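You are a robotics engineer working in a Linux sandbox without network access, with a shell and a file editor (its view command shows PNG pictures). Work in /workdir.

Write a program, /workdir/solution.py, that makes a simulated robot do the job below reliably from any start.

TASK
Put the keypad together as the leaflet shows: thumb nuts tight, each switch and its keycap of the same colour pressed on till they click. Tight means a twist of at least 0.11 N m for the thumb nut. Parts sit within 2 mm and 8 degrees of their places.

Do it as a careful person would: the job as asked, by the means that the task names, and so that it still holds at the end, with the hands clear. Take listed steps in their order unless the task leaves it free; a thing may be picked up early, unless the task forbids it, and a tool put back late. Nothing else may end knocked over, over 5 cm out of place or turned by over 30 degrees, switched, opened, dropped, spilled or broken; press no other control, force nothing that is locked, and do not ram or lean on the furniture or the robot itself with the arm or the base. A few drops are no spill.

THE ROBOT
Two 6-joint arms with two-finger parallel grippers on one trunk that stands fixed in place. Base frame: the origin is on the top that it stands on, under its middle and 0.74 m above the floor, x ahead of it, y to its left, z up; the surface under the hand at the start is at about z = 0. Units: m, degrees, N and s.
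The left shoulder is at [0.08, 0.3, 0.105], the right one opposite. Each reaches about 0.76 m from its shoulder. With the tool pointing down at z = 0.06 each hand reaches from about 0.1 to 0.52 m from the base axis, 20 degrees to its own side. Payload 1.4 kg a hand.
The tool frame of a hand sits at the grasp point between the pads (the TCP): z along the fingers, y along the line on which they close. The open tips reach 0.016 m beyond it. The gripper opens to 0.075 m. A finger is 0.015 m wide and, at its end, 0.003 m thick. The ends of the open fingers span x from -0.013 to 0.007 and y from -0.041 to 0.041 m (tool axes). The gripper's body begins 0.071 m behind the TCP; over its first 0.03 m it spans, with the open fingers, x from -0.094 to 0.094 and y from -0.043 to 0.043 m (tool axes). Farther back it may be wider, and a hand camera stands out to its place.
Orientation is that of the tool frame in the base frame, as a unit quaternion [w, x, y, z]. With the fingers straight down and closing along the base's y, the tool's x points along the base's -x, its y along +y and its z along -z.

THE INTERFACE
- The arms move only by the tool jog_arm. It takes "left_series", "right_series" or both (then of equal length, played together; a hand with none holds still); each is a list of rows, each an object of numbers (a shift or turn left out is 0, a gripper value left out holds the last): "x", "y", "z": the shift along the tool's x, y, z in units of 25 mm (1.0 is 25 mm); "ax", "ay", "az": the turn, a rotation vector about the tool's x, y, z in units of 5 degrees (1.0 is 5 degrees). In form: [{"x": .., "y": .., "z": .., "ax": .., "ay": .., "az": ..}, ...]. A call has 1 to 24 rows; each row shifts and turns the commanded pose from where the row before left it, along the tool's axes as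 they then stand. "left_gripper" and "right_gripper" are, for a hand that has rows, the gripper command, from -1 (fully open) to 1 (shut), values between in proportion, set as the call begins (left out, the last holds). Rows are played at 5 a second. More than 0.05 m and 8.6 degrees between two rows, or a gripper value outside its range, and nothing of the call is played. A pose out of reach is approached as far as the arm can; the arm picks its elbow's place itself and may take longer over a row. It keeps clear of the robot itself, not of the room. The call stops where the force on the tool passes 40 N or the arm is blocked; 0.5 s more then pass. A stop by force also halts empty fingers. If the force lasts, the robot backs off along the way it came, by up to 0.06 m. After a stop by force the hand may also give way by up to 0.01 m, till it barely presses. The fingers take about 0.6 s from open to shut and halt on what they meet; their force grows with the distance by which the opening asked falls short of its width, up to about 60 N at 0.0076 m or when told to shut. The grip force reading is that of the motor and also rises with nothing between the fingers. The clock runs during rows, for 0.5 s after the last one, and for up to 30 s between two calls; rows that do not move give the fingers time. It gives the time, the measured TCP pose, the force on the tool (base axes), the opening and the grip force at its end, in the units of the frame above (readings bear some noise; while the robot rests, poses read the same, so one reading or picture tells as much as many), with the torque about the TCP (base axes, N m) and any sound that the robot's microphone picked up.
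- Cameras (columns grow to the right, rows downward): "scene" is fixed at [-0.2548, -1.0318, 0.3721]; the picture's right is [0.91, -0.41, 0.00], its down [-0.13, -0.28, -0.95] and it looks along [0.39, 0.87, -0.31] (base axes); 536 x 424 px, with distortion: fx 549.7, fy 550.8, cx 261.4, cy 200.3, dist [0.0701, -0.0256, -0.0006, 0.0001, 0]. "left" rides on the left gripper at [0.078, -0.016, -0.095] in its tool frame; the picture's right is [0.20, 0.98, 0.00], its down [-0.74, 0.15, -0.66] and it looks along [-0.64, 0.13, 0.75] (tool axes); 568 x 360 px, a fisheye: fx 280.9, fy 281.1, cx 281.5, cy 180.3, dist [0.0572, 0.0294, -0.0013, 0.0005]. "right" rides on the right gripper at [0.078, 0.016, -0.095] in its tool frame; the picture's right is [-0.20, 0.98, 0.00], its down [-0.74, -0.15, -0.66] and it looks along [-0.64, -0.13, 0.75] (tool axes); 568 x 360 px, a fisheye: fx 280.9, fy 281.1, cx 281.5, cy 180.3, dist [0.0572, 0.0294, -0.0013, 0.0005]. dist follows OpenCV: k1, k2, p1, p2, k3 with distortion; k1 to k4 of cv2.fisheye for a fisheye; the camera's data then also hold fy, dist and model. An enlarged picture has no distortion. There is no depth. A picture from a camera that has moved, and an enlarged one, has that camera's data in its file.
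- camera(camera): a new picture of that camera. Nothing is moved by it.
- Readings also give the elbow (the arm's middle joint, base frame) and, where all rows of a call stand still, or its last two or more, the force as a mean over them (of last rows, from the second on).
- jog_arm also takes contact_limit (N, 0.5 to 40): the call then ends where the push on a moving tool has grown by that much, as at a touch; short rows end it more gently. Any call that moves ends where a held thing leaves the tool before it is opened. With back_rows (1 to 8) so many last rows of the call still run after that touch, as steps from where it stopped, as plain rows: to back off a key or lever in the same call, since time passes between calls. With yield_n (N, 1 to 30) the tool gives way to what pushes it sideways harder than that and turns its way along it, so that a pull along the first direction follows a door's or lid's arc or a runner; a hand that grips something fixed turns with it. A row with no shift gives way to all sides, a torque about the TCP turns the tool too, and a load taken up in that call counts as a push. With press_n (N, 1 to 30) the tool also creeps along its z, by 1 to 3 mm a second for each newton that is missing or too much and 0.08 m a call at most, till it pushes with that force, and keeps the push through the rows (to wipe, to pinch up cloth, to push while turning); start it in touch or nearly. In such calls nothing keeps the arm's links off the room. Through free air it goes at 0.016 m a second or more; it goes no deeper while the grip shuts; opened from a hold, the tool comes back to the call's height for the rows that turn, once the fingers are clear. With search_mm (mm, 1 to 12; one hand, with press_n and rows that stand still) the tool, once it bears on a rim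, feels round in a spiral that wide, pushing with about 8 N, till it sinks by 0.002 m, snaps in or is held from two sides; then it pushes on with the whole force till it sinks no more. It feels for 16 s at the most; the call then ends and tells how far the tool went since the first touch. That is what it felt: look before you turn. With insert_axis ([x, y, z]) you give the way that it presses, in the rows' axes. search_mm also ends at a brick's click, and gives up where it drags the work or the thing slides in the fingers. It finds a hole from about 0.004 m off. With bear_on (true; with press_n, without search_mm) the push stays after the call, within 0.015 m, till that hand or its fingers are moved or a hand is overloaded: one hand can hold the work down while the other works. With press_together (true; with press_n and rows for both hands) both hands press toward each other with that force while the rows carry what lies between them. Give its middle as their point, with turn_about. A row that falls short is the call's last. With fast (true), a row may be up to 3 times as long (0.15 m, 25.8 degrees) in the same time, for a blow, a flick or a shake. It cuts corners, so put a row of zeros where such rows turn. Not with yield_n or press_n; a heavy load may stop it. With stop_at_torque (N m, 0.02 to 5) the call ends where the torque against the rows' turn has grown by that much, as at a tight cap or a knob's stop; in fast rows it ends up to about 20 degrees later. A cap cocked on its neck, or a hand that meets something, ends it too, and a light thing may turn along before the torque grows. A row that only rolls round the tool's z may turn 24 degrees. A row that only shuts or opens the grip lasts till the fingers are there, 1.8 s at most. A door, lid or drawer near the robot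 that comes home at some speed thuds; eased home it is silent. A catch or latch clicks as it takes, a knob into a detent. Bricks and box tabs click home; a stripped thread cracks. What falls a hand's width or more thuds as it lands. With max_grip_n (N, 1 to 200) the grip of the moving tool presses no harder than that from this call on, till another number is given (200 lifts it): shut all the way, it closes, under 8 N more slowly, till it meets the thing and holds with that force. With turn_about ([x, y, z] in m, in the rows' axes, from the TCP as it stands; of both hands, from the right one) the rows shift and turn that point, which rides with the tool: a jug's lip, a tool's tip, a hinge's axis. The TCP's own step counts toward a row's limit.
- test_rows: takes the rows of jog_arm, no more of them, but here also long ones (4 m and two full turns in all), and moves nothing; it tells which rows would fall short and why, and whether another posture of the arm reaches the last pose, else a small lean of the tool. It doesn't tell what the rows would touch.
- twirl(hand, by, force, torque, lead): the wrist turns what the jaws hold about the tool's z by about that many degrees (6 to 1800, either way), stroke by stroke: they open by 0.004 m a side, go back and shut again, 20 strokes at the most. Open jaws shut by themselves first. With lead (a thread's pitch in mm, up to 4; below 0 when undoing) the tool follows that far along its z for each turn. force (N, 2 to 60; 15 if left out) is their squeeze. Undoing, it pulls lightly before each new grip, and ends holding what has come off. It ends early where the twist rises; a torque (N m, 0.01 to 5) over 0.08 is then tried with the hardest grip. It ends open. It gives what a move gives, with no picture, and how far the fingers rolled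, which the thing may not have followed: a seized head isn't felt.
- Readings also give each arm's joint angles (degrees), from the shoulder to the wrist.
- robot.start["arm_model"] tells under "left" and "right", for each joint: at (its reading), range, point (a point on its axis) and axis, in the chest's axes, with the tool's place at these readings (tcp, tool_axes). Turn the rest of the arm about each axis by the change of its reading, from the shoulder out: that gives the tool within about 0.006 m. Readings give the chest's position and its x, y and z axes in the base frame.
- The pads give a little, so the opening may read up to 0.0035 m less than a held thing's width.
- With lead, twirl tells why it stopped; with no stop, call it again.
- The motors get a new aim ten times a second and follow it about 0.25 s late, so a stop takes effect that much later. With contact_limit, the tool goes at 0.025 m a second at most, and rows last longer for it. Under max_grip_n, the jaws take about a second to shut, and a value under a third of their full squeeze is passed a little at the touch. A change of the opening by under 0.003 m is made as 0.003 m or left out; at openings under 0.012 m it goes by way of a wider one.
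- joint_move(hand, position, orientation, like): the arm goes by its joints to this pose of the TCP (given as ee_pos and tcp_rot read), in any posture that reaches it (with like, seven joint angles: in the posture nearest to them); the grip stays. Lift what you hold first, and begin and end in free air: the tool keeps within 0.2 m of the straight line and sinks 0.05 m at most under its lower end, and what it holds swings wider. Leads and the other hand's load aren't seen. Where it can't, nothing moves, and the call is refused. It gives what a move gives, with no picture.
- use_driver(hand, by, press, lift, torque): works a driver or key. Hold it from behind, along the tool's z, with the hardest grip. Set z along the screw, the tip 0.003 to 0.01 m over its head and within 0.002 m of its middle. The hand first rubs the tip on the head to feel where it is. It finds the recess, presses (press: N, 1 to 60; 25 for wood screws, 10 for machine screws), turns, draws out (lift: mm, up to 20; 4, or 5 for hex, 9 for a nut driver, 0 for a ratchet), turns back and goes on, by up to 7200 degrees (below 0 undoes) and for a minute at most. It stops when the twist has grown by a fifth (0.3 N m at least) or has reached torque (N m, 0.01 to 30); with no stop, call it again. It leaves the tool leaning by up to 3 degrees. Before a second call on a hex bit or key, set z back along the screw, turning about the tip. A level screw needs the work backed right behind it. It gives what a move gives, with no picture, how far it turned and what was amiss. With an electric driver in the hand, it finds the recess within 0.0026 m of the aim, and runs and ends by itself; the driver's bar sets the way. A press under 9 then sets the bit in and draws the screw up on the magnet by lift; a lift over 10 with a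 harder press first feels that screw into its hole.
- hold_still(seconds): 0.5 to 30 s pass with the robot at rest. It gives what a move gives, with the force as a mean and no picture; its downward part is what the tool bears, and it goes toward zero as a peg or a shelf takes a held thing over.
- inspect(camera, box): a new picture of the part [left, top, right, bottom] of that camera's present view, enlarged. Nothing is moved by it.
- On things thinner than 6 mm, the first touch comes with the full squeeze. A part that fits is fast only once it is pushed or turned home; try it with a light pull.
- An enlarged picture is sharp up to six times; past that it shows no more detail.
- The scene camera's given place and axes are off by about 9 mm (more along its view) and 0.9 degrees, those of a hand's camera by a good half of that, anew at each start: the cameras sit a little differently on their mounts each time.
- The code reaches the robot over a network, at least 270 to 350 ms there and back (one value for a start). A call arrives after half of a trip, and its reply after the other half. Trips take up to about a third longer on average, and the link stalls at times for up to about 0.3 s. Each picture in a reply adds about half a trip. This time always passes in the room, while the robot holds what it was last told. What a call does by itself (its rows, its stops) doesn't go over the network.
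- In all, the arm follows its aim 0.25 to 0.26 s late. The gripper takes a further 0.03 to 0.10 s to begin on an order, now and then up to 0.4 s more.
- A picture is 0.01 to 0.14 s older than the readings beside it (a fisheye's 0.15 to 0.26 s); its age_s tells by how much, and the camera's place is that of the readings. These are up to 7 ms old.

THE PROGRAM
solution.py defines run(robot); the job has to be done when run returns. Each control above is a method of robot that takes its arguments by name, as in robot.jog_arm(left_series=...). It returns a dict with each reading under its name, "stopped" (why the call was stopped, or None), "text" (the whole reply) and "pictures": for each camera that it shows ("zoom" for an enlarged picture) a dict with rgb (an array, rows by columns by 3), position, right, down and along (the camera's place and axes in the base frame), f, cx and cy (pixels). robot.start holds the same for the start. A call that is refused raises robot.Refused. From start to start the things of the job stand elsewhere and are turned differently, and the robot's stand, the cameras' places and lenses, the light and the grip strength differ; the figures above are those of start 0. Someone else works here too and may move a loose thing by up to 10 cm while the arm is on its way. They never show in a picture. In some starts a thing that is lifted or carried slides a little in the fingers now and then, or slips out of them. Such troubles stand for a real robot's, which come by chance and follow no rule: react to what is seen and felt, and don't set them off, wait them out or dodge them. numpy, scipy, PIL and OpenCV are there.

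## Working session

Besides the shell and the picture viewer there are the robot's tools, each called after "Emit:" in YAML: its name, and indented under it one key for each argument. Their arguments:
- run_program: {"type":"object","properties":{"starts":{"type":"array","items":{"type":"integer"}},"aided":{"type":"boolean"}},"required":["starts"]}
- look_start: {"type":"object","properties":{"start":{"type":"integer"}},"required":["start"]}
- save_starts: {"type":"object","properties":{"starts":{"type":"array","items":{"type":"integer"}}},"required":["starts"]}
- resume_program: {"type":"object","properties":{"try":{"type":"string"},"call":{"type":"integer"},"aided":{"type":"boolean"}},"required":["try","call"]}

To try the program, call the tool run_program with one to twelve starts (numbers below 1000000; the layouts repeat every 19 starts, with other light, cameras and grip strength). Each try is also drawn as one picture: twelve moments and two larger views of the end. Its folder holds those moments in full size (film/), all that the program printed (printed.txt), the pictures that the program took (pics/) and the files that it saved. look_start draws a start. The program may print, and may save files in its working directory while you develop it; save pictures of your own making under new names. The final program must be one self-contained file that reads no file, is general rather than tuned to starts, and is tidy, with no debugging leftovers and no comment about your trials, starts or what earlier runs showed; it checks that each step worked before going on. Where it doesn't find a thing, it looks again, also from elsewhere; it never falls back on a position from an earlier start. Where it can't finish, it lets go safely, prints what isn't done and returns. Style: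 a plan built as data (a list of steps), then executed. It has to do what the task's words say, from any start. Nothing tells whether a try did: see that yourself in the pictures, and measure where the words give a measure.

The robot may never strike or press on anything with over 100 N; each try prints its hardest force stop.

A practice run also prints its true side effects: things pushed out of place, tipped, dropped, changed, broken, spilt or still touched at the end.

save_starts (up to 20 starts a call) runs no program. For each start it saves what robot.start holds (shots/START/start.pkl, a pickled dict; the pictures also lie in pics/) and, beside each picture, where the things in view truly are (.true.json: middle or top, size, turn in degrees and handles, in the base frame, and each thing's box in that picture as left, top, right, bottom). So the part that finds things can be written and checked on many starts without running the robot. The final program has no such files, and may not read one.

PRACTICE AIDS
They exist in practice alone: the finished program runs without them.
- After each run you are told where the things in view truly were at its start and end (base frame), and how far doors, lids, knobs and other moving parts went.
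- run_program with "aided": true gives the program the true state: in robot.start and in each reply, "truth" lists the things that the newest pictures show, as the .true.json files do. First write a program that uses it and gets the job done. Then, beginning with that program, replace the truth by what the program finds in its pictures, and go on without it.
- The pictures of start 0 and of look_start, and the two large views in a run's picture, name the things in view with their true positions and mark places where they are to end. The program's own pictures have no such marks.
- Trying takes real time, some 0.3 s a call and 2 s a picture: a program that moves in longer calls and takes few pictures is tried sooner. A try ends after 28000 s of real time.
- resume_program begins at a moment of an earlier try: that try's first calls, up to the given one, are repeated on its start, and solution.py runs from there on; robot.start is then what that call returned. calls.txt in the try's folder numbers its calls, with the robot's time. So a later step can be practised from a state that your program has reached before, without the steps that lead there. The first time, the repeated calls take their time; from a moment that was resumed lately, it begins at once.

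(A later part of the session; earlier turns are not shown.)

```bash
cd /workdir; wc -l src/*.py; cat build.sh; cat dv.sh; cat head.txt; cat src/a_geom.py src/b_shapes.py
```

```text
    99 src/a_geom.py
   197 src/b_shapes.py
   246 src/c_fit.py
    73 src/d_chain.py
   325 src/e_arm.py
   181 src/f_find.py
   238 src/g_room.py
   271 src/h_plan.py
   212 src/i_eyes.py
   300 src/j_hands.py
   184 src/k_job.py
  2326 total
#!/bin/bash
cd /workdir; cat head.txt src/*.py > solution.py; python -m py_compile solution.py && wc -l solution.py
#!/bin/bash
# usage: dv.sh LAST [RESUME]
cat > /workdir/solution.py <<F
import sys; sys.path.insert(0,'/workdir')
import trace as _t
def run(robot): _t.run(robot,$1,${2:-None})
F
sed -i 's/import trace as/import tracing as/' /workdir/solution.py
"""Puts the keypad together: board and plate into the case, thumb nuts tight, switches and keycaps clicked on.

The job is PLAN, a list of steps. The parts are found by fitting their shapes to the pictures of the hands'
cameras, and are steered onto their seats by sight, since the arms' readings are not exact enough for that.
"""
import contextlib
import copy
import functools
import itertools
import re
from dataclasses import dataclass, field

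import cv2
import numpy as np
from scipy.spatial import ConvexHull
from scipy.spatial.distance import cdist
from scipy.spatial.transform import Rotation

MM = 0.001
DEG = np.pi / 180
X, Y, Z = np.eye(3)


# ---------------------------------------------------------------- geometry

def rot(vector):
    """Rotation matrix of a rotation vector."""
    return cv2.Rodrigues(np.asarray(vector, float))[0]


def rotvec(matrix):
    return Rotation.from_matrix(matrix).as_rotvec()


def pose(R=None, p=(0, 0, 0)):
    T = np.eye(4)
    if R is not None:
        T[:3, :3] = R
    T[:3, 3] = p
    return T


def shift(x=0.0, y=0.0, z=0.0):
    return pose(p=(x, y, z))


def turn(axis, degrees):
    return pose(rot(np.asarray(axis, float) * degrees * DEG))


def inv(T):
    return pose(T[:3, :3].T, -T[:3, :3].T @ T[:3, 3])


def apply(T, points):
    return np.asarray(points, float) @ T[:3, :3].T + T[:3, 3]


def unit(v):
    v = np.asarray(v, float)
    return v / np.maximum(np.linalg.norm(v, axis=-1, keepdims=True), 1e-12)


def norm(v):
    return float(np.linalg.norm(v))


def angle(a, b):
    """Angle between two directions, in degrees."""
    return float(np.arccos(np.clip(unit(a) @ unit(b), -1, 1)) / DEG)


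def heading(v):
    return float(np.arctan2(v[1], v[0]) / DEG)


def wrap(degrees, period=360.0):
    return (degrees + period / 2) % period - period / 2


def swing(a, b):
    """The shortest rotation that takes direction a to direction b."""
    axis = np.cross(unit(a), unit(b))
    if norm(axis) < 1e-9:
        axis = np.cross(a, X if abs(unit(a)[0]) < 0.9 else Y)
    return rot(unit(axis) * angle(a, b) * DEG)


def gap(A, B):
    """Distance (m) and angle (degrees) between two poses."""
    return norm(A[:3, 3] - B[:3, 3]), norm(rotvec(A[:3, :3].T @ B[:3, :3])) / DEG


def blend(A, B, share):
    w = rotvec(A[:3, :3].T @ B[:3, :3])
    return pose(A[:3, :3] @ rot(w * share), A[:3, 3] + share * (B[:3, 3] - A[:3, 3]))


def raised(T, dz):
    return shift(z=dz) @ T


def at_height(T, z):
    return raised(T, z - T[2, 3])


# ---------------------------------------------------------------- shapes of the parts

class Shape:
    """Convex solids and painted lines (given in mm), with points sampled along their edges."""

    def __init__(self, step):
        self.step, self.solids, self.rows = step, [], []

    def _sample(self, a, b, n1, n2, out, smooth, cue, weight):
        length = norm(b - a)
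        count = max(1, round(length / self.step))
        for share in (np.arange(count) + 0.5) / count:
            self.rows.append(((a + share * (b - a)) * MM, unit(b - a), n1, n2, out, smooth, cue,
                              weight * min(1.0, length / count / self.step)))

    def solid(self, corners, cue="", weight=1.0, edges=True, opaque=True):
        """A convex body. cue tells what its outline is known by; weight 0 only hides things."""
        corners = np.asarray(corners, float)
        hull = ConvexHull(corners)
        planes = np.unique(hull.equations.round(5), axis=0)
        if opaque:
            self.solids.append((planes[:, :3], -planes[:, 3] * MM, corners[hull.vertices] * MM, cue))
        for i, neighbours in enumerate(hull.neighbors if weight else []):
            for j in neighbours[neighbours > i]:
                n1, n2 = hull.equations[i, :3], hull.equations[j, :3]
                if n1 @ n2 < 0.99995:
                    a, b = corners[np.intersect1d(hull.simplices[i], hull.simplices[j])[:2]]
                    smooth = n1 @ n2 > 0.8 or not edges
                    self._sample(a, b, n1, n2, unit(n1 + n2), smooth, cue, weight)
        return self

    def paint(self, outline, z, cue="", weight=1.0, facing=Z):
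        """A closed line in a level face, anticlockwise."""
        points = np.c_[outline, np.full(len(outline), z)]
        for a, b in zip(points, np.roll(points, -1, 0)):
            self._sample(a, b, facing, facing, unit(np.cross(b - a, Z)), False, cue, weight)
        return self

    def done(self, columns=None):
        (self.points, self.tangents, self.n1, self.n2, self.out, self.smooth, self.cue,
         self.weight) = columns or (np.array(column) for column in zip(*self.rows))
        self.painted = np.all(self.n1 == self.n2, axis=1)
        self.corners = np.vstack([solid[2] for solid in self.solids])
        self.middle = (self.corners.min(0) + self.corners.max(0)) / 2
        return self

    def hull(self, cue=None):
        corners = np.vstack([s[2] for s in self.solids if cue in (None, s[3])])
        return corners[ConvexHull(corners).vertices]

    def hides(self, eye, points):
        """Which of the points lie behind one of the solids, seen from the eye (own frame)."""
        hidden = np.zeros(len(points), bool)
        rays = eye - points
        directions = unit(rays)
        for normals, offsets, corners, _ in self.solids:
            toward = unit(eye - corners)
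            axis = unit(toward.mean(0))
            spread = (toward @ axis).min()
            near = np.flatnonzero(~hidden & ((directions @ axis >= spread) | (spread < 0)))
            outside = points[near] @ normals.T - offsets + 0.06 * MM
            closing = rays[near] @ normals.T
            with np.errstate(divide="ignore", invalid="ignore"):
                t = -outside / closing
            enter = np.where(closing < 0, t, 0).max(1, initial=0)
            leave = np.where(closing > 0, t, 1).min(1, initial=1)
            hidden[near] = (enter < leave) & ~((closing == 0) & (outside > 0)).any(1)
        return hidden


def oblong(length, width, radius=0.0, at=(0, 0), arcs=4):
    """Outline of a rectangle with rounded corners."""
    points = []
    for k, sign in enumerate(((1, 1), (-1, 1), (-1, -1), (1, -1))):
        centre = np.multiply(sign, (length / 2 - radius, width / 2 - radius)) + at
        for a in (k + np.linspace(0, 1, arcs if radius else 1)) * np.pi / 2:
            points.append(centre + radius * np.array([np.cos(a), np.sin(a)]))
    return np.array(points)


def circle(diameter, at=(0, 0), sides=24):
    a = np.arange(sides) * 2 * np.pi / sides
    return np.c_[np.cos(a), np.sin(a)] * diameter / 2 + at


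def loft(*levels):
    """Corners of a body given as (height, outline) levels."""
    return np.vstack([np.c_[outline, np.full(len(outline), z)] for z, outline in levels])


def prism(outline, bottom, top):
    return loft((bottom, outline), (top, outline))


def joined(placed):
    """One shape made of several, each given with its pose."""
    whole, columns = Shape(0), []
    for shape, T in placed:
        R, p = T[:3, :3], T[:3, 3]
        whole.solids += [(n @ R.T, d + n @ R.T @ p, apply(T, corners), cue) for n, d, corners, cue in shape.solids]
        columns.append([apply(T, shape.points), *(v @ R.T for v in (shape.tangents, shape.n1, shape.n2, shape.out)),
                        shape.smooth, shape.cue, shape.weight])
    return whole.done([np.concatenate(column) for column in zip(*columns)])


COLOURS = ("red", "orange", "yellow", "green", "blue", "purple")
HOLES = (np.arange(6) - 2.5) * 19.05
STUDS = (-86.0, 86.0)
FINGER = ((16, -3.7, 7.0, 2.8), (2.3, -16.2, 7.0, 5.3), (-11.3, -25.7, 7.1, 7.6), (-30, -48, 7.3, 15),
          (-43, -94, 7.45, 21), (-62, -94, 7.5, 24))  # along the tool's z: back edge, front edge and thickness


def case_shape():
    """The white stripe is on the -y side."""
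    shape = Shape(1.5).solid(prism(oblong(203, 53.15, 5), 0.8, 11.3), weight=0.5)
    shape.solid(prism(oblong(116, 18), 11.3, 15.1), weight=0.5)
    for x in STUDS:
        shape.solid(prism(circle(16, (x, 0)), 11.3, 18), weight=2)
        stud = circle(4.93, (x, 0), 16)
        shape.solid(loft((18, stud), (29, stud), (29.6, circle(3.7, (x, 0), 16))), weight=1.5)
    for sign in itertools.product((-1, 1), repeat=2):
        shape.solid(prism(oblong(8.8, 3, at=np.multiply(sign, (61.7, 16.5))), 11.3, 16.4), weight=0.5)
        shape.solid(prism(oblong(3, 8.7, at=np.multiply(sign, (64.6, 13.65))), 11.3, 16.4), weight=0.5)
    return shape.paint(oblong(50.2, 4.4, at=(0, -24.2)), 11.4, "light", 2).done()


def board_shape():
    """The white stripe is on the -y side."""
    shape = Shape(1.2).solid(prism(oblong(126.1, 30), 0, 1.6))
    for x in HOLES:
        shape.paint(circle(4.2, (x, 0), 8), 1.6, "dark", 0.7)
        for at in ((x - 4, 3.2), (x + 2.5, 5.25)):
            shape.paint(oblong(3.3, 2.75, at=at), 1.8, "light", 0.7)
    return shape.paint(oblong(50.3, 4.3, at=(0, -13.05)), 1.7, "light", 1.5).done()


def plate_shape():
    outline = oblong(194, 34, 4.2)
    shape = Shape(1.5).solid(prism(outline, 0, 4), weight=0.7, opaque=False)
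    for side in (-1, 1):
        end = np.vstack([outline[outline[:, 0] > 0], [(HOLES[-1] + 7.2, y) for y in (-17, 17)]])
        shape.solid(prism(end * side, 0, 4), weight=0)
        shape.solid(prism(oblong(112, 9.8, at=(0, side * 12.1)), 0, 4), weight=0)
        shape.paint(circle(5.8, (side * STUDS[1], 0), 12), 4, "dark", 2)
    for x in HOLES:
        shape.paint(oblong(14.4, 14.4, at=(x, 0)), 4).paint(oblong(14.4, 14.4, at=(x, 0)), 0)
    for x in (HOLES[1:] + HOLES[:-1]) / 2:
        shape.solid(prism(oblong(4.65, 15, at=(x, 0)), 0, 4), weight=0)
    return shape.done()


def nut_shape():
    """The collar is underneath."""
    shape = Shape(0.6).solid(prism(circle(11, sides=32), 0, 3), "tint")
    rim = circle(18.4, sides=40)
    shape.solid(loft((2.9, rim), (11.4, rim), (12, circle(17, sides=40))), "tint")
    return shape.paint(circle(6.2), 12).paint(circle(5.6), 0, facing=-Z).done()


def switch_shape():
    def square(side, radius=0.85):
        return oblong(side, side, radius)

    shape = Shape(0.6).solid(loft((0, square(12.8)), (1.15, square(14.1)), (4.5, square(14.1))), "dark", 0.4)
    shape.solid(prism(square(15.6, 0.4), 4.5, 5.7), "tint")
    shape.solid(loft((5.7, square(14.1)), (8, square(13.5)), (11.1, square(11.3))), "tint")
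    shape.solid(prism(square(5.35, 0), 11.1, 12.2), "pale")
    for sides in ((4.1, 1.3), (1.3, 4.1)):
        shape.solid(prism(oblong(*sides), 12.2, 16.15), "pale")
    return shape.done()


def keycap_shape():
    body = loft((0, oblong(18, 18, 1.3)), (4.85, oblong(17.75, 17.75, 1.3)), (11.7, oblong(14.15, 14.15, 1.4)))
    shape = Shape(0.6).solid(body, "tint")
    shape.paint(oblong(4.4, 4.4), 0, "pale", facing=-Z)
    return shape.paint(circle(7.35), 11.7, "pale").paint(circle(4.6)[::-1], 11.7, "pale").done()


@functools.lru_cache(None)
def jaws(opening_mm):
    """The fingers and the gripper's body, in the tool frame."""
    shape = Shape(1.0).solid(prism(oblong(100, 86, at=(-44, 0)), -110, -62), weight=0)
    levels = [(z, np.array([[back, 0], [front, 0], [front + 0.4, thick], [back + 1, thick]]) + (0, opening_mm / 2))
              for z, back, front, thick in FINGER]
    for side, k in itertools.product((1, -1), range(5)):
        shape.solid(loft(*levels[k:k + 2]) * (1, side, 1), "dark", float(k < 3), edges=False)
    shape.done()
    shape.weight *= (np.abs(shape.tangents[:, 2]) > 0.01) | (shape.points[:, 2] > 0.015)
    return shape


SHAPES = {"case": case_shape(), "board": board_shape(), "plate": plate_shape(), "nut": nut_shape(),
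          "switch": switch_shape(), "keycap": keycap_shape()}
LARGE, SMALL = ("case", "board", "plate"), ("nut", "switch", "keycap")
```

```bash
cd /workdir; cat src/c_fit.py src/d_chain.py
```

```text
# ---------------------------------------------------------------- pictures and pose fitting

class View:
    """A picture with its lens and the camera's pose (eye) in the base frame."""

    def __init__(self, picture, eye):
        self.rgb = np.ascontiguousarray(picture["rgb"]) if "rgb" in picture else None
        self.eye = eye
        self.f = np.array([picture["f"], picture.get("fy", picture["f"])])
        self.c = np.array([picture["cx"], picture["cy"]])
        self.lens = picture.get("model") if "dist" in picture else None
        self.dist = np.asarray(picture.get("dist", ()), float)
        self.cues, self.smoothed, self.colours = {}, {}, None

    @property
    def size(self):
        return np.array(self.rgb.shape[1::-1])

    def project(self, points):
        """Pixels of points of the base frame."""
        P = apply(inv(self.eye), points)
        if self.lens == "fisheye":
            r = np.hypot(P[..., 0], P[..., 1]) + 1e-12
            a = np.arctan2(r, P[..., 2])
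            bent = a * np.polyval(np.r_[self.dist[::-1], 1], np.minimum(a, 1.5) ** 2)
            return P[..., :2] * (bent / r)[..., None] * self.f + self.c
        flat = P[..., :2] / np.maximum(P[..., 2:], 1e-3)
        if self.lens:
            r2 = np.minimum((flat ** 2).sum(-1, keepdims=True), 1.0)
            flat = flat * (1 + self.dist[0] * r2 + self.dist[1] * r2 ** 2)
        return flat * self.f + self.c

    def rays(self, pixels):
        """Directions, in the base frame, in which these pixels look."""
        flat = ((np.asarray(pixels, float) - self.c) / self.f).reshape(-1, 1, 2)
        if self.lens:
            lens = cv2.fisheye if self.lens == "fisheye" else cv2
            flat = lens.undistortPoints(flat, np.eye(3), self.dist)
        rays = unit(np.c_[flat.reshape(-1, 2), np.ones(len(flat))]) @ self.eye[:3, :3].T
        return rays.reshape(np.shape(pixels)[:-1] + (3,))

    def on_level(self, pixels, z):
        """Where the rays of these pixels meet the level z."""
        rays = self.rays(pixels)
        reach = (z - self.eye[2, 3]) / np.minimum(rays[..., 2:], -1e-3)
        return self.eye[:3, 3] + rays * reach

    def inside(self, pixels, margin=0):
        return np.all((pixels >= margin) & (pixels <= self.size - 1 - margin), axis=-1)

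    def scale(self, point):
        """Pixels per metre at a point."""
        return self.f[0] / max(apply(inv(self.eye), point)[2], 0.01)

    def channels(self, blur):
        """Brightness, two colour differences and the cue pictures, smoothed."""
        key = blur, tuple(map(id, self.cues.values()))
        if key not in self.smoothed:
            r, g, b = self.rgb.astype(np.float32).transpose(2, 0, 1)
            layers = [(r + g + b) / 3, 0.8 * (r - g), 0.7 * ((r + g) / 2 - b), *self.cues.values()]
            self.smoothed[key] = [cv2.GaussianBlur(np.float32(a), (0, 0), blur) for a in layers]
        return self.smoothed[key]


@dataclass
class Fit:
    """A fitted pose, the share of its visible edges that were found, and its uncertainty."""
    T: np.ndarray
    score: float = 0.0
    seen: float = 0.0
    cov: np.ndarray = field(default_factory=lambda: np.eye(6))


def score_of(fit):
    return fit.score


def visible_edges(view, shape, T, hiders):
    """Indices of the shape's edge points that show in the view, and which of them are outline."""
    eye = apply(inv(T), view.eye[:3, 3])
    toward = unit(eye - shape.points)
    f1, f2 = (toward * shape.n1).sum(1), (toward * shape.n2).sum(1)
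    outline = (f1 > 0) != (f2 > 0)
    shown = outline | (~shape.smooth & (f1 > 0.05) & (f2 > 0.05))
    shown &= np.abs((toward * shape.tangents).sum(1)) < 0.97
    index = np.flatnonzero(shown & view.inside(view.project(apply(T, shape.points)), 4))
    index = index[~shape.hides(eye, shape.points[index])]
    for other, where in hiders:
        back = inv(where)
        index = index[~other.hides(apply(back, view.eye[:3, 3]), apply(back @ T, shape.points[index]))]
    return index, outline[index] | shape.painted[index]


def edge_profiles(view, shape, T, index, outline, reach, use_cues):
    """Edge strength across each edge point: its pixel, the normal, the offsets and the strengths."""
    P = apply(T, shape.points[index])
    pixel = view.project(P)
    along = unit(view.project(P + 1e-4 * shape.tangents[index] @ T[:3, :3].T) - pixel)
    across = along[:, ::-1] * (1, -1)
    outward = view.project(P + 1e-4 * shape.out[index] @ T[:3, :3].T) - pixel
    across *= np.where((across * outward).sum(1) < 0, -1, 1)[:, None]
    stride = 1.0 if reach <= 12 else 2.0 if reach <= 30 else 3.0
    offsets = np.arange(-np.ceil(reach / stride) - 2, np.ceil(reach / stride) + 3) * stride
    grid = pixel[:, None] + offsets[None, :, None] * across[:, None]
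    grids = [np.float32(grid + k * 1.5 * stride * along[:, None]) for k in (-1, 0, 1)]
    layers = view.channels(0.8 * stride)[:None if use_cues else 3]
    values = np.array([sum(cv2.remap(a, g, None, cv2.INTER_LINEAR, borderMode=cv2.BORDER_REPLICATE)
                           for g in grids) / 3 for a in layers])
    drop = values[:, :, :-2] - values[:, :, 2:]
    level = values[0].mean(1, keepdims=True) + 25
    strength = np.sqrt((drop[:3] ** 2).sum(0)) / level
    cue = np.where(outline, shape.cue[index], "")
    for name, sign in (("light", 1), ("dark", -1)):
        strength[cue == name] *= sign * drop[0][cue == name] > 0
    for name, fall in zip(view.cues if use_cues else (), drop[3:]):
        strength[cue == name] = 0.6 * fall[cue == name].clip(0)
    return pixel, across, offsets[1:-1], strength


def edge_peaks(offsets, strength):
    """Local maxima of the profiles: their places to a fraction of a pixel and their weights."""
    left, middle, right = strength[:, :-2], strength[:, 1:-1], strength[:, 2:]
    peak = (middle >= left) & (middle > right) & (middle > 0.02)
    fraction = 0.5 * (left - right) / np.minimum(left - 2 * middle + right, -1e-9)
    place = offsets[1:-1] + (offsets[1] - offsets[0]) * fraction.clip(-0.5, 0.5)
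    return place, np.where(peak, middle ** 2 / (middle ** 2 + 0.06 ** 2), 0)


def fit_shape(views, shape, T, reaches, hiders=(), prior=None):
    """Draw the shape onto the edges in the views, searching so far (mm) round by round.

    prior is (pose, spreads of x, y, z in m, spreads of the turns about them in degrees).
    """
    T0, spread_p, spread_r = prior or (T, (0.03,) * 3, (30,) * 3)
    stiffness = np.diag(1 / np.r_[spread_p, np.multiply(spread_r, DEG)] ** 2)
    result, seen_at = Fit(T), None
    for reach_mm in reaches:
        if seen_at is None or np.abs(apply(T - seen_at, shape.corners)).max() > np.ptp(shape.corners) / 50:
            seen_at, edges = T, [visible_edges(view, shape, T, hiders) for view in views]
        found = []
        for view, (index, outline) in zip(views, edges):
            if len(index):
                scale = view.scale(apply(T, shape.points[index].mean(0)))
                reach = float(np.clip(reach_mm * MM * scale, 2.5, 75))
                pixel, across, *profiles = edge_profiles(view, shape, T, index, outline, reach, reach > 5)
                found.append((view, index, reach, pixel, across, *edge_peaks(*profiles)))
        if not found:
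            return Fit(T)
        for sharpness in (0.6, 0.45, 0.33, 0.25):
            centre = apply(T, shape.middle)
            H, hits, total = stiffness.copy(), 0.0, 0.0
            g = stiffness @ np.r_[apply(T0, shape.middle) - centre, rotvec(T0[:3, :3] @ T[:3, :3].T)]
            for view, index, reach, pixel, across, place, merit in found:
                P = apply(T, shape.points[index])
                miss = place - ((view.project(P) - pixel) * across).sum(1)[:, None]
                width = max(reach * sharpness, 0.8)
                best = np.arange(len(P)), (merit * np.exp(-0.5 * (miss / (1.5 * width)) ** 2)).argmax(1)
                miss, weight = miss[best], shape.weight[index]
                pull = weight * merit[best] / (1 + (miss / width) ** 2) ** 2 / max(width, 1.5) ** 2
                C = apply(inv(view.eye), P)
                grad = across * view.f / C[:, 2:]
                grad = np.c_[grad, -(grad * C[:, :2]).sum(1) / C[:, 2]] @ view.eye[:3, :3].T
                J = np.c_[grad, np.cross(P - centre, grad)]
                H += J.T @ (J * pull[:, None])
                g += J.T @ (pull * miss)
                hits += weight @ (merit[best] * np.exp(-0.5 * (miss / 1.5) ** 2))
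                total += weight.sum()
            step = np.linalg.solve(H, g)
            T = pose(p=centre + step[:3]) @ pose(rot(step[3:])) @ pose(p=-centre) @ T
        result = Fit(T, hits / total, total, np.linalg.inv(H))
    return result


def cover(view, placed, margin=0):
    """Which pixels the given shapes, each with its pose, cover."""
    mask = np.zeros(view.size[::-1], np.uint8)
    for shape, T in placed:
        for solid in shape.solids:
            corners = apply(T, solid[2])
            points = np.vstack([corners, ((corners[:, None] + corners) / 2).reshape(-1, 3)]) if view.lens else corners
            cv2.fillConvexPoly(mask, cv2.convexHull(np.int32(view.project(points).clip(-3000, 3000))), 1)
    return cv2.dilate(mask, np.ones((2 * margin + 1,) * 2, np.uint8)) > 0


def overhead(view, centre, half, grain):
    """The view's picture as if its camera looked straight down, at grain metres a pixel."""
    height, count = view.eye[2, 3] - centre[2], int(2 * half / grain)
    corner = (view.eye[:2, 3] - centre[:2]) * (1, -1) / grain + (count - 1) / 2
    flat = View({"f": height / grain, "cx": corner[0], "cy": corner[1]},
                pose(np.diag([1.0, -1, -1]), view.eye[:3, 3]))
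    points = flat.on_level(np.stack(np.meshgrid(np.arange(count), np.arange(count)), -1), centre[2])
    pixels = view.project(points)
    blur = 0.4 * grain * view.scale(centre)
    source = cv2.GaussianBlur(view.rgb, (0, 0), blur) if blur > 0.6 else view.rgb
    flat.rgb = cv2.remap(source, np.float32(pixels), None, cv2.INTER_LINEAR, borderMode=cv2.BORDER_REPLICATE)
    clear = np.uint8(~cover(view, view.hiders, 3))
    flat.valid = (cv2.remap(clear, np.float32(pixels), None, cv2.INTER_NEAREST) > 0) & view.inside(pixels, 3)
    return flat


def edge_field(flat, blur):
    """Edge directions as complex numbers of twice their angle, faint edges counting less."""
    layers = flat.channels(0.8)[:3]
    total = sum((cv2.Sobel(a, -1, 1, 0) + 1j * cv2.Sobel(a, -1, 0, 1)) ** 2 for a in layers)
    total = total / (4 * (cv2.GaussianBlur(layers[0], (0, 0), 3) + 25)) ** 2
    total = np.complex64(total / (np.abs(total) + 0.07 ** 2) * flat.valid)
    pairs = total.view(np.float32).reshape(total.shape + (2,))
    return cv2.GaussianBlur(pairs, (0, 0), blur)


def match_shape(flat, shape, T, turns, allowed, count=4):
    """The likeliest poses of a level shape in an overhead view, with its middle on an allowed pixel."""
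    index, _ = visible_edges(flat, shape, T, ())
    P, centre = apply(T, shape.points[index]), apply(T, shape.middle)
    middle = flat.project(centre)
    places = (flat.project(P) - middle) @ (1, 1j)
    across = (flat.project(P + 1e-4 * shape.tangents[index] @ T[:3, :3].T) - middle) @ (1, 1j) - places
    across = -across ** 2 / np.abs(across) ** 2 * shape.weight[index] / shape.weight[index].sum()
    field_ = edge_field(flat, 1.2)
    spectrum = cv2.dft(field_)
    size = len(field_)
    found = []
    for degrees, scale in itertools.product(turns, (0.88, 0.94, 1.0, 1.06, 1.13)):
        spin = np.exp(-1j * degrees * DEG)
        spots = places * spin * scale
        template = np.zeros((size, size), np.complex64)
        np.add.at(template, (np.rint(spots.imag).astype(int) % size, np.rint(spots.real).astype(int) % size),
                  across * spin ** 2)
        product = cv2.mulSpectrums(spectrum, cv2.dft(template.view(np.float32).reshape(size, size, 2)), 0,
                                   conjB=True)
        scores = cv2.idft(product, flags=cv2.DFT_SCALE)[..., 0] * allowed
        for _ in range(2):
            _, score, _, pixel = cv2.minMaxLoc(scores)
            cv2.circle(scores, pixel, 4, 0, -1)
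            level = flat.eye[2, 3] - (flat.eye[2, 3] - centre[2]) / scale
            found.append((score, pose(p=flat.on_level(pixel, level)) @ turn(Z, degrees) @ pose(p=-centre) @ T))
    best = []
    for score, T in sorted(found, key=lambda item: -item[0]):
        pixel = flat.project(apply(T, shape.middle))
        if all(norm(pixel - other) > 4 or gap(T, B)[1] > 20 for _, B, other in best):
            best.append((score, T, pixel))
            if len(best) == count:
                break
    return [T for score, T, _ in best if score > 0]


# ---------------------------------------------------------------- kinematics

JOINTS = [0, 1, 3, 4, 5, 6]


class Chain:
    """One arm's joints: base, shoulder, elbow, wrist pitch, wrist lean and roll, in degrees."""

    def __init__(self, model, chest):
        self.at = np.array(model["at"])[JOINTS]
        self.low, self.high = np.array(model["range"])[JOINTS].T
        self.points = np.array(model["point"])[JOINTS] + chest
        self.axes = unit(np.array(model["axis"])[JOINTS])
        self.tool = pose(Rotation.from_matrix(np.transpose(model["tool_axes"])).as_matrix(),
                         np.add(model["tcp"], chest))
        self.foot = self.points[0] * (1, 1, 0)
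        wrist = self.points[5] + self.axes[5] * ((self.points[4] - self.points[5]) @ self.axes[5])
        self.wrist = apply(inv(self.tool), wrist)
        self.shoulder = norm(self.points[1, :2] - self.foot[:2]), self.points[1, 2]
        self.links = np.linalg.norm(np.diff(np.vstack([self.points[1:4], wrist]), axis=0), axis=1)
        outward = unit((wrist - self.foot) * (1, 1, 0))
        self.signs = np.sign([self.axes[0] @ Z, 1, 1, 1, self.axes[4] @ outward,
                              self.axes[5] @ self.tool[:3, 2]])
        self.zero = self._bends(self.tool)

    def frames(self, q):
        """The tool's pose, and the joints' points and axes."""
        R, t, points, axes = np.eye(3), np.zeros(3), [], []
        for point, axis, change in zip(self.points, self.axes, (q - self.at) * DEG):
            points.append(R @ point + t)
            axes.append(R @ axis)
            step = rot(axes[-1] * change)
            R, t = step @ R, step @ (t - points[-1]) + points[-1]
        return pose(R, t) @ self.tool, np.array(points), np.array(axes)

    def forward(self, q):
        return self.frames(q)[0]

    def _bends(self, T):
        wrist = apply(T, self.wrist) - self.foot
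        base = np.arctan2(wrist[1], wrist[0])
        x, _, z = (rot(-base * Z) @ T[:3, :3]).T
        pitch = np.arctan2(-z[0], -z[2])
        upper, fore, hand = self.links
        ahead = np.hypot(*wrist[:2]) + hand * np.sin(pitch) - self.shoulder[0]
        up = wrist[2] + hand * np.cos(pitch) - self.shoulder[1]
        span = np.hypot(ahead, up)
        if not abs(upper - fore) < span < upper + fore:
            return None
        elbow = np.pi - np.arccos((upper ** 2 + fore ** 2 - span ** 2) / (2 * upper * fore))
        shoulder = np.arctan2(ahead, up) - np.arctan2(fore * np.sin(elbow), upper + fore * np.cos(elbow))
        back = rot(pitch * Y) @ -X
        roll = np.arctan2(np.cross(back, x) @ z, back @ x)
        return np.array([base, shoulder, elbow, pitch - shoulder - elbow, np.arcsin(z[1]), roll]) / DEG

    def solve(self, T, margin=0.0):
        """Joint angles for a tool pose, or None where they would not keep the margin to their stops."""
        bends = self._bends(T)
        if bends is None:
            return None
        middle = (self.low + self.high) / 2
        q = middle + wrap(self.at + self.signs * (bends - self.zero) - middle)
        return q if self.slack(q) >= margin else None

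    def slack(self, q):
        return min((q - self.low).min(), (self.high - q).min())

    def lifted(self, q, height):
        """The posture swung up at the shoulder till the tool is about this much higher."""
        reach = max(norm((self.forward(q)[:3, 3] - self.foot)[:2]), 0.2)
        return q - np.eye(6)[1] * self.signs[1] * height / reach / DEG
```

```bash
cd /workdir; cat src/e_arm.py
```

```text
# ---------------------------------------------------------------- the arms

class Trouble(Exception):
    """A step went wrong in a way that may be mended by trying again."""


DOWN = np.diag([-1.0, 1, -1])
WIDEST = 0.075
TIP = 0.016
STILL = {"z": 0}

# What the readings miss, as a mean and a spread: the joints' zeros (degrees), the sag of five joints,
# a turn (degrees) and a shift (mm) of the arm's foot, and a turn and a shift of the hand.
ERROR_MEAN = np.array([0, 0.2, 0.3, -1, 0, 0, 0.15, -0.08, 0.71, 0.83, 1.26, 0, -1.45, 0,
                       0, 0, 0, 0, 0, 0, 0, 0, 0])
ERROR_SPREAD = np.array([0.35, 0.3, 0.3, 3.5, 2.5, 3, 0.03, 0.06, 0.1, 0.1, 0.3, 0.25, 0.2, 0.25,
                         4, 4, 2, 0.2, 0.2, 0.5, 1.5, 0.8, 0.6])


def eye_of(picture):
    axes = np.transpose([picture["right"], picture["down"], picture["along"]])
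    return pose(Rotation.from_matrix(axes).as_matrix(), picture["position"])


def row_between(A, B):
    step = inv(A) @ B
    values = np.r_[step[:3, 3] / 0.025, rotvec(step[:3, :3]) / DEG / 5]
    return dict(zip(("x", "y", "z", "ax", "ay", "az"), values.tolist()))


class HandView(View):
    """A picture from a hand's camera, placed by the arm's readings."""

    def __init__(self, picture, arm):
        super().__init__(picture, None)
        self.arm, self.read, self.q, self.carried = arm, arm.read, arm.q, arm.carried()
        self.refresh()

    def refresh(self):
        """Take up what has since been learnt about the arm's errors."""
        self.tool = self.arm.corrected(self.read, self.q)
        self.eye, self.hiders = self.tool @ self.arm.mount, [(shape, self.tool @ T) for shape, T in self.carried]

    def empty_handed(self):
        """The same view with the fingers alone taken to hide things."""
        view = copy.copy(self)
        view.hiders, view.cues = self.hiders[:1], {}
        return view


class Link:
    """The robot, its newest readings and the snaps that it has heard."""

    def __init__(self, robot):
        self.robot, self.readings, self.snaps = robot, dict(robot.start), 0

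    def call(self, control, **arguments):
        try:
            reply = getattr(self.robot, control)(**arguments)
        except self.robot.Refused as refusal:
            raise Trouble(f"{control} was refused: {refusal}") from None
        self.readings.update(reply)
        self.snaps += any(line.startswith("heard") and ("snap" in line or "click" in line)
                          for line in reply["text"].splitlines())
        return reply


class Arm:
    """One arm. Its poses are corrected for what the readings miss, unless they are called read."""

    def __init__(self, link, name):
        start = link.robot.start
        self.link, self.name, self.side = link, name, 1 if name == "left" else -1
        self.chain = Chain(start["arm_model"][name], np.array(start["chest position"]))
        self.lens = start["pictures"][name]
        self.stated_mount = self.mount = inv(self.read) @ eye_of(self.lens)
        self.errors, self._at_start = ERROR_MEAN.copy(), 0.0
        self._at_start = self.leverage(self.chain.at)[:3, :14]
        self.part, self.grip, self.grip_score = None, None, 0.0
        self.mount_known, self.parking, self.barred = False, self.q, {}
        self.blind_spot = cover(self.camera(), [(jaws(13), self.pose)], 14)

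    # ---- readings

    @property
    def read(self):
        w, x, y, z = self.link.readings[self.name + "_tcp_rot"]
        return pose(Rotation.from_quat([x, y, z, w]).as_matrix(), self.link.readings[self.name + "_ee_pos"])

    @property
    def q(self):
        return np.array(self.link.readings[self.name + "_joint angles"])[JOINTS]

    @property
    def opening(self):
        return self.link.readings[self.name + "_grip_width"]

    @property
    def force(self):
        return np.array(self.link.readings[self.name + "_ft_force"])

    @property
    def twist(self):
        """The torque on the tool about the vertical."""
        return self.link.readings[self.name + "_torque"][2]

    @property
    def pose(self):
        return self.corrected(self.read, self.q)

    def station(self, azimuth, radius, height, roll=0):
        """A pose with the tool pointing down; angles count outward, away from the other arm."""
        around = rot(Z * self.side * azimuth * DEG)
        return pose(rot(Z * self.side * roll * DEG) @ around @ DOWN, self.chain.foot + around @ (radius, 0, height))

    def leverage(self, q):
        """How each of the errors shifts and turns the tool at these joint angles."""
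        T, points, axes = self.chain.frames(q)
        p, R, same, none = T[:3, 3], T[:3, :3], np.eye(3), np.zeros((3, 3))
        joints = np.vstack([np.cross(axes, p - points).T, axes.T]) * DEG
        load = 10 * (np.cross(apply(T, (-0.03, 0, -0.09)) - points, -Z) * axes).sum(1)
        columns = np.hstack([joints, (joints * load)[:, 1:],
                             np.vstack([np.cross(same, p - self.chain.foot).T, same]) * DEG,
                             np.vstack([same, none]) * MM, np.vstack([none, R]) * DEG, np.vstack([R, none]) * MM])
        columns[:3, :14] -= self._at_start
        return columns

    def corrected(self, read, q):
        error = self.leverage(q) @ self.errors
        return pose(rot(error[3:]) @ read[:3, :3], read[:3, 3] + error[:3])

    def to_read(self, T, q):
        """What the readings are when the tool is at T, with the joints near q."""
        error = self.leverage(q) @ self.errors
        return pose(rot(-error[3:]) @ T[:3, :3], T[:3, 3] - error[:3])

    def joints(self, T, margin=3.0):
        """Joint angles that bring the tool to T, or None."""
        q = self.chain.solve(T, margin - 12)
        for last in (margin - 3, margin):
            q = q if q is None else self.chain.solve(self.to_read(T, q), last)
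        return q

    # ---- motion

    def play(self, rows, may_stop=False, **options):
        """Play rows. A stop is a trouble unless it may stop; then it tells whether it did."""
        for first in range(0, len(rows), 24):
            reply = self.link.call("jog_arm", **{self.name + "_series": rows[first:first + 24]}, **options)
            if reply["stopped"] and may_stop:
                return True
            if reply["stopped"]:
                raise Trouble(f"the {self.name} arm was {reply['stopped']}")
        return False

    def trace(self, poses, rest=0, **options):
        """Go through these read poses, taking the first one for where the tool stands."""
        return self.play([row_between(*pair) for pair in zip(poses, poses[1:])] + [STILL] * rest, **options)

    def aim(self, T):
        """The read pose that brings the tool to T."""
        q = self.joints(T, -3)
        if q is None:
            raise Trouble(f"a pose is out of the {self.name} arm's reach")
        return self.to_read(T, q)

    def move(self, T, step=0.02, **options):
        """Go straight toward a pose, by as much as the readings say is missing."""
        start, goal = self.read, self.aim(T)
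        distance, degrees = gap(start, goal)
        count = int(max(distance / step, degrees / 6)) + 1
        return self.trace([blend(start, goal, k / count) for k in range(count + 1)], **options)

    def settle(self, T, within=0.9 * MM, tries=4):
        """Go to a pose and mend what the joints' friction leaves over."""
        owed = np.zeros(3)
        for count in range(tries):
            self.move(T, rest=1)
            distance, degrees = gap(self.pose, T)
            owed += (T - self.pose)[:3, 3] * (count > 0)
            if (distance < within and degrees < within / MM) or norm(owed) > 4 * MM:
                break

    def path(self, postures):
        """Read poses along the way by the joints from here through these postures."""
        poses, step = [self.chain.forward(self.q)], 0.03 if self.part else 0.045
        for a, b in zip([self.q] + postures, postures):
            for count in itertools.count(int(np.abs(b - a).max() / 12) + 1):
                leg = [self.chain.forward(a + (b - a) * k / count) for k in range(count + 1)]
                if np.all(np.max([gap(*pair) for pair in zip(leg, leg[1:])], 0) < (step, 8.4)):
                    break
            poses += leg[1:]
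        return poses

    def shortfalls(self, poses):
        """For each step through these read poses, whether the robot finds it out of reach or against its body."""
        poses = [poses[round(k)] for k in np.linspace(0, len(poses) - 1, min(len(poses), 25))]
        rows = [row_between(*pair) for pair in zip(poses, poses[1:])]
        text = self.link.call("test_rows", **{self.name + "_series": rows})["text"]
        short = re.findall(r"\d+", text.partition("fall short")[2].partition("(")[0])
        return [str(number + 1) in short for number in range(len(rows))]

    def allowed(self, T):
        """Whether the robot lets the tool go to T. It is asked where its body is near."""
        q = self.joints(T, 0)
        key = tuple(np.round(q))
        if min(norm((T[:3, 3] - self.chain.foot)[:2]), norm(T[:2, 3])) < 0.21 and key not in self.barred:
            self.barred[key] = self.shortfalls(self.path([self.drawn_in(q, 0.26, q[5]), q]))[-1]
        return not self.barred.get(key)

    def drawn_in(self, q, radius, roll):
        """The posture that faces the same way as another, with the tool raised and at this radius."""
        return np.r_[q[0], self.joints(self.station(0, radius, 0.13), 0)[1:5], roll]

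    def rise(self, height):
        """Go up by this much, swinging in where the arm can't go straight up."""
        goal = raised(self.pose, height)
        if self.joints(goal, 1) is None:
            self.trace(self.path([self.chain.lifted(self.q, height)]), rest=1)
        else:
            self.settle(goal, 0.2 * height, 3)

    def open(self, width):
        self.play([STILL], **{self.name + "_gripper": 1 - 2 * min(width / WIDEST, 1)})

    def shut(self, force):
        self.play([STILL] * 2, max_grip_n=force, **{self.name + "_gripper": 1})

    def press(self, force, rows):
        """Push straight down with this force."""
        self.play([STILL] * rows, press_n=force, insert_axis=(-self.read[2, :3]).tolist())

    # ---- the hand's camera

    def camera(self, T=None):
        return View(self.lens, (self.pose if T is None else T) @ self.mount)

    def carried(self):
        """The shapes that ride with the tool, each with its pose in the tool frame."""
        return [(jaws(round(self.opening / MM)), np.eye(4))] + ([(self.part.shape, self.grip)] if self.part else [])

    def overlooks(self, T, points):
        """How well these points of the table would show from a tool pose, from 0 to 1."""
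        camera = self.camera(T)
        pixels = camera.project(points)
        clear = cv2.remap(np.uint8(~self.blind_spot), np.float32(pixels), None, cv2.INTER_NEAREST)
        distance = np.linalg.norm(points - camera.eye[:3, 3], axis=-1)
        return clear * camera.inside(pixels, 18) * np.clip((0.56 - distance) / 0.18, 0, 1)

    def look(self, points=None, margin=0.0):
        """A picture: the whole view, or the part of it that shows these points with a margin (m)."""
        if points is None:
            return HandView(self.link.call("camera", camera=self.name)["pictures"][self.name], self)
        camera, points = self.camera(), np.atleast_2d(points)
        pixels = camera.project(points).clip(0, camera.size)
        half = np.ptp(pixels, axis=0).max() / 2 + margin * camera.scale(points.mean(0))
        half = int(np.clip(half, 47, camera.size[1] // 2))
        middle = ((pixels.min(0) + pixels.max(0)) / 2).clip(half, camera.size - half).astype(int)
        box = [*(middle - half).tolist(), *(middle + half).tolist()]
        return HandView(self.link.call("inspect", camera=self.name, box=box)["pictures"]["zoom"], self)

    def find_mount(self):
        """Find where the camera truly sits, from the outlines of the fingers."""
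        self.open(0.07)
        views = [self.look(apply(self.pose, (0, y, 0.006)), 0.024) for y in (-0.035, 0.035)]
        for view in views:
            view.eye = self.stated_mount
        shape, prior = jaws(round(self.opening / MM, 1)), (np.eye(4), (0.008,) * 3, (0.4,) * 3)
        best = Fit(np.eye(4))
        for offset in sorted(itertools.product(range(-12, 13, 3), range(-12, 13, 3), range(-24, 25, 8)), key=norm):
            start = pose(p=self.stated_mount[:3, :3] @ offset * MM)
            best = max(best, fit_shape(views, shape, start, (5, 3, 1.5, 0.8, 0.4), prior=prior), key=score_of)
            if best.score > 0.7:
                break
        if best.score > 0.6:
            self.mount, self.mount_known = inv(best.T) @ self.stated_mount, True


class Calibration:
    """Learns both arms' errors from things that are seen more than once, lie level or at a known height."""

    def __init__(self, arms):
        self.arms, self.sightings, self.places = arms, [], {}

    def add(self, view, fit, middle, key, height=None):
        """A fit of the thing known as key, with its middle in its own frame; with a height, it lies level there."""
        to_tool = inv(view.tool)
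        point, R = apply(fit.T, middle), to_tool[:3, :3]
        self.places.setdefault(key, point)
        ray = (point - view.eye[:3, 3]) * (0.1 * norm(point - view.eye[:3, 3]) if height is None else 0.004)
        spread = R @ (4 * fit.cov[:3, :3] + np.eye(3) * (0.8 * MM) ** 2 + np.outer(ray, ray)) @ R.T
        tilt = np.inf if height is None else np.sqrt(2 * np.trace(fit.cov[3:5, 3:5]) + (0.3 * DEG) ** 2)
        self.sightings.append((view.arm, view.read, view.arm.leverage(view.q), key, apply(to_tool, point),
                               R @ fit.T[:3, 2], np.linalg.inv(np.linalg.cholesky(spread)), tilt,
                               None if height is None else height + middle[2]))
        for _ in range(2):
            self._adjust()

    def _adjust(self):
        count = len(ERROR_MEAN)
        spot = {key: 2 * count + 3 * k for k, key in enumerate(self.places)}
        H = np.diag(np.r_[np.tile(ERROR_SPREAD ** -2, 2), np.ones(3 * len(spot))])
        g = np.zeros(len(H))
        g[:2 * count] = np.concatenate([(ERROR_MEAN - arm.errors) / ERROR_SPREAD ** 2 for arm in self.arms])
        for arm, read, leverage, key, point, up, whiten, tilt, height in self.sightings:
            error = leverage @ arm.errors
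            R = rot(error[3:]) @ read[:3, :3]
            lever, up, whiten = R @ point, R @ up, whiten @ R.T
            place, moves = read[:3, 3] + error[:3] + lever, leverage[:3] + np.cross(leverage[3:].T, lever).T
            J, miss = np.zeros((6, count + 3)), np.zeros(6)
            J[:3], miss[:3] = whiten @ np.c_[moves, -np.eye(3)], whiten @ (self.places[key] - place)
            J[3:5, :count], miss[3:5] = np.cross(leverage[3:].T, up).T[:2] / tilt, -up[:2] / tilt
            if height is not None:
                J[5, :count], miss[5] = moves[2] / MM, (height - place[2]) / MM
            trust = 1 / (1 + np.repeat([norm(miss[:3]), norm(miss[3:5]), miss[5]], (3, 2, 1)) ** 2 / 9)
            index = np.r_[self.arms.index(arm) * count + np.arange(count), spot[key] + np.arange(3)]
            H[np.ix_(index, index)] += J.T @ (J * trust[:, None])
            g[index] += J.T @ (trust * miss)
        step = np.linalg.solve(H, g)
        for k, arm in enumerate(self.arms):
            arm.errors += step[k * count:(k + 1) * count]
        for key, first in spot.items():
            self.places[key] = self.places[key] + step[first:first + 3]
```

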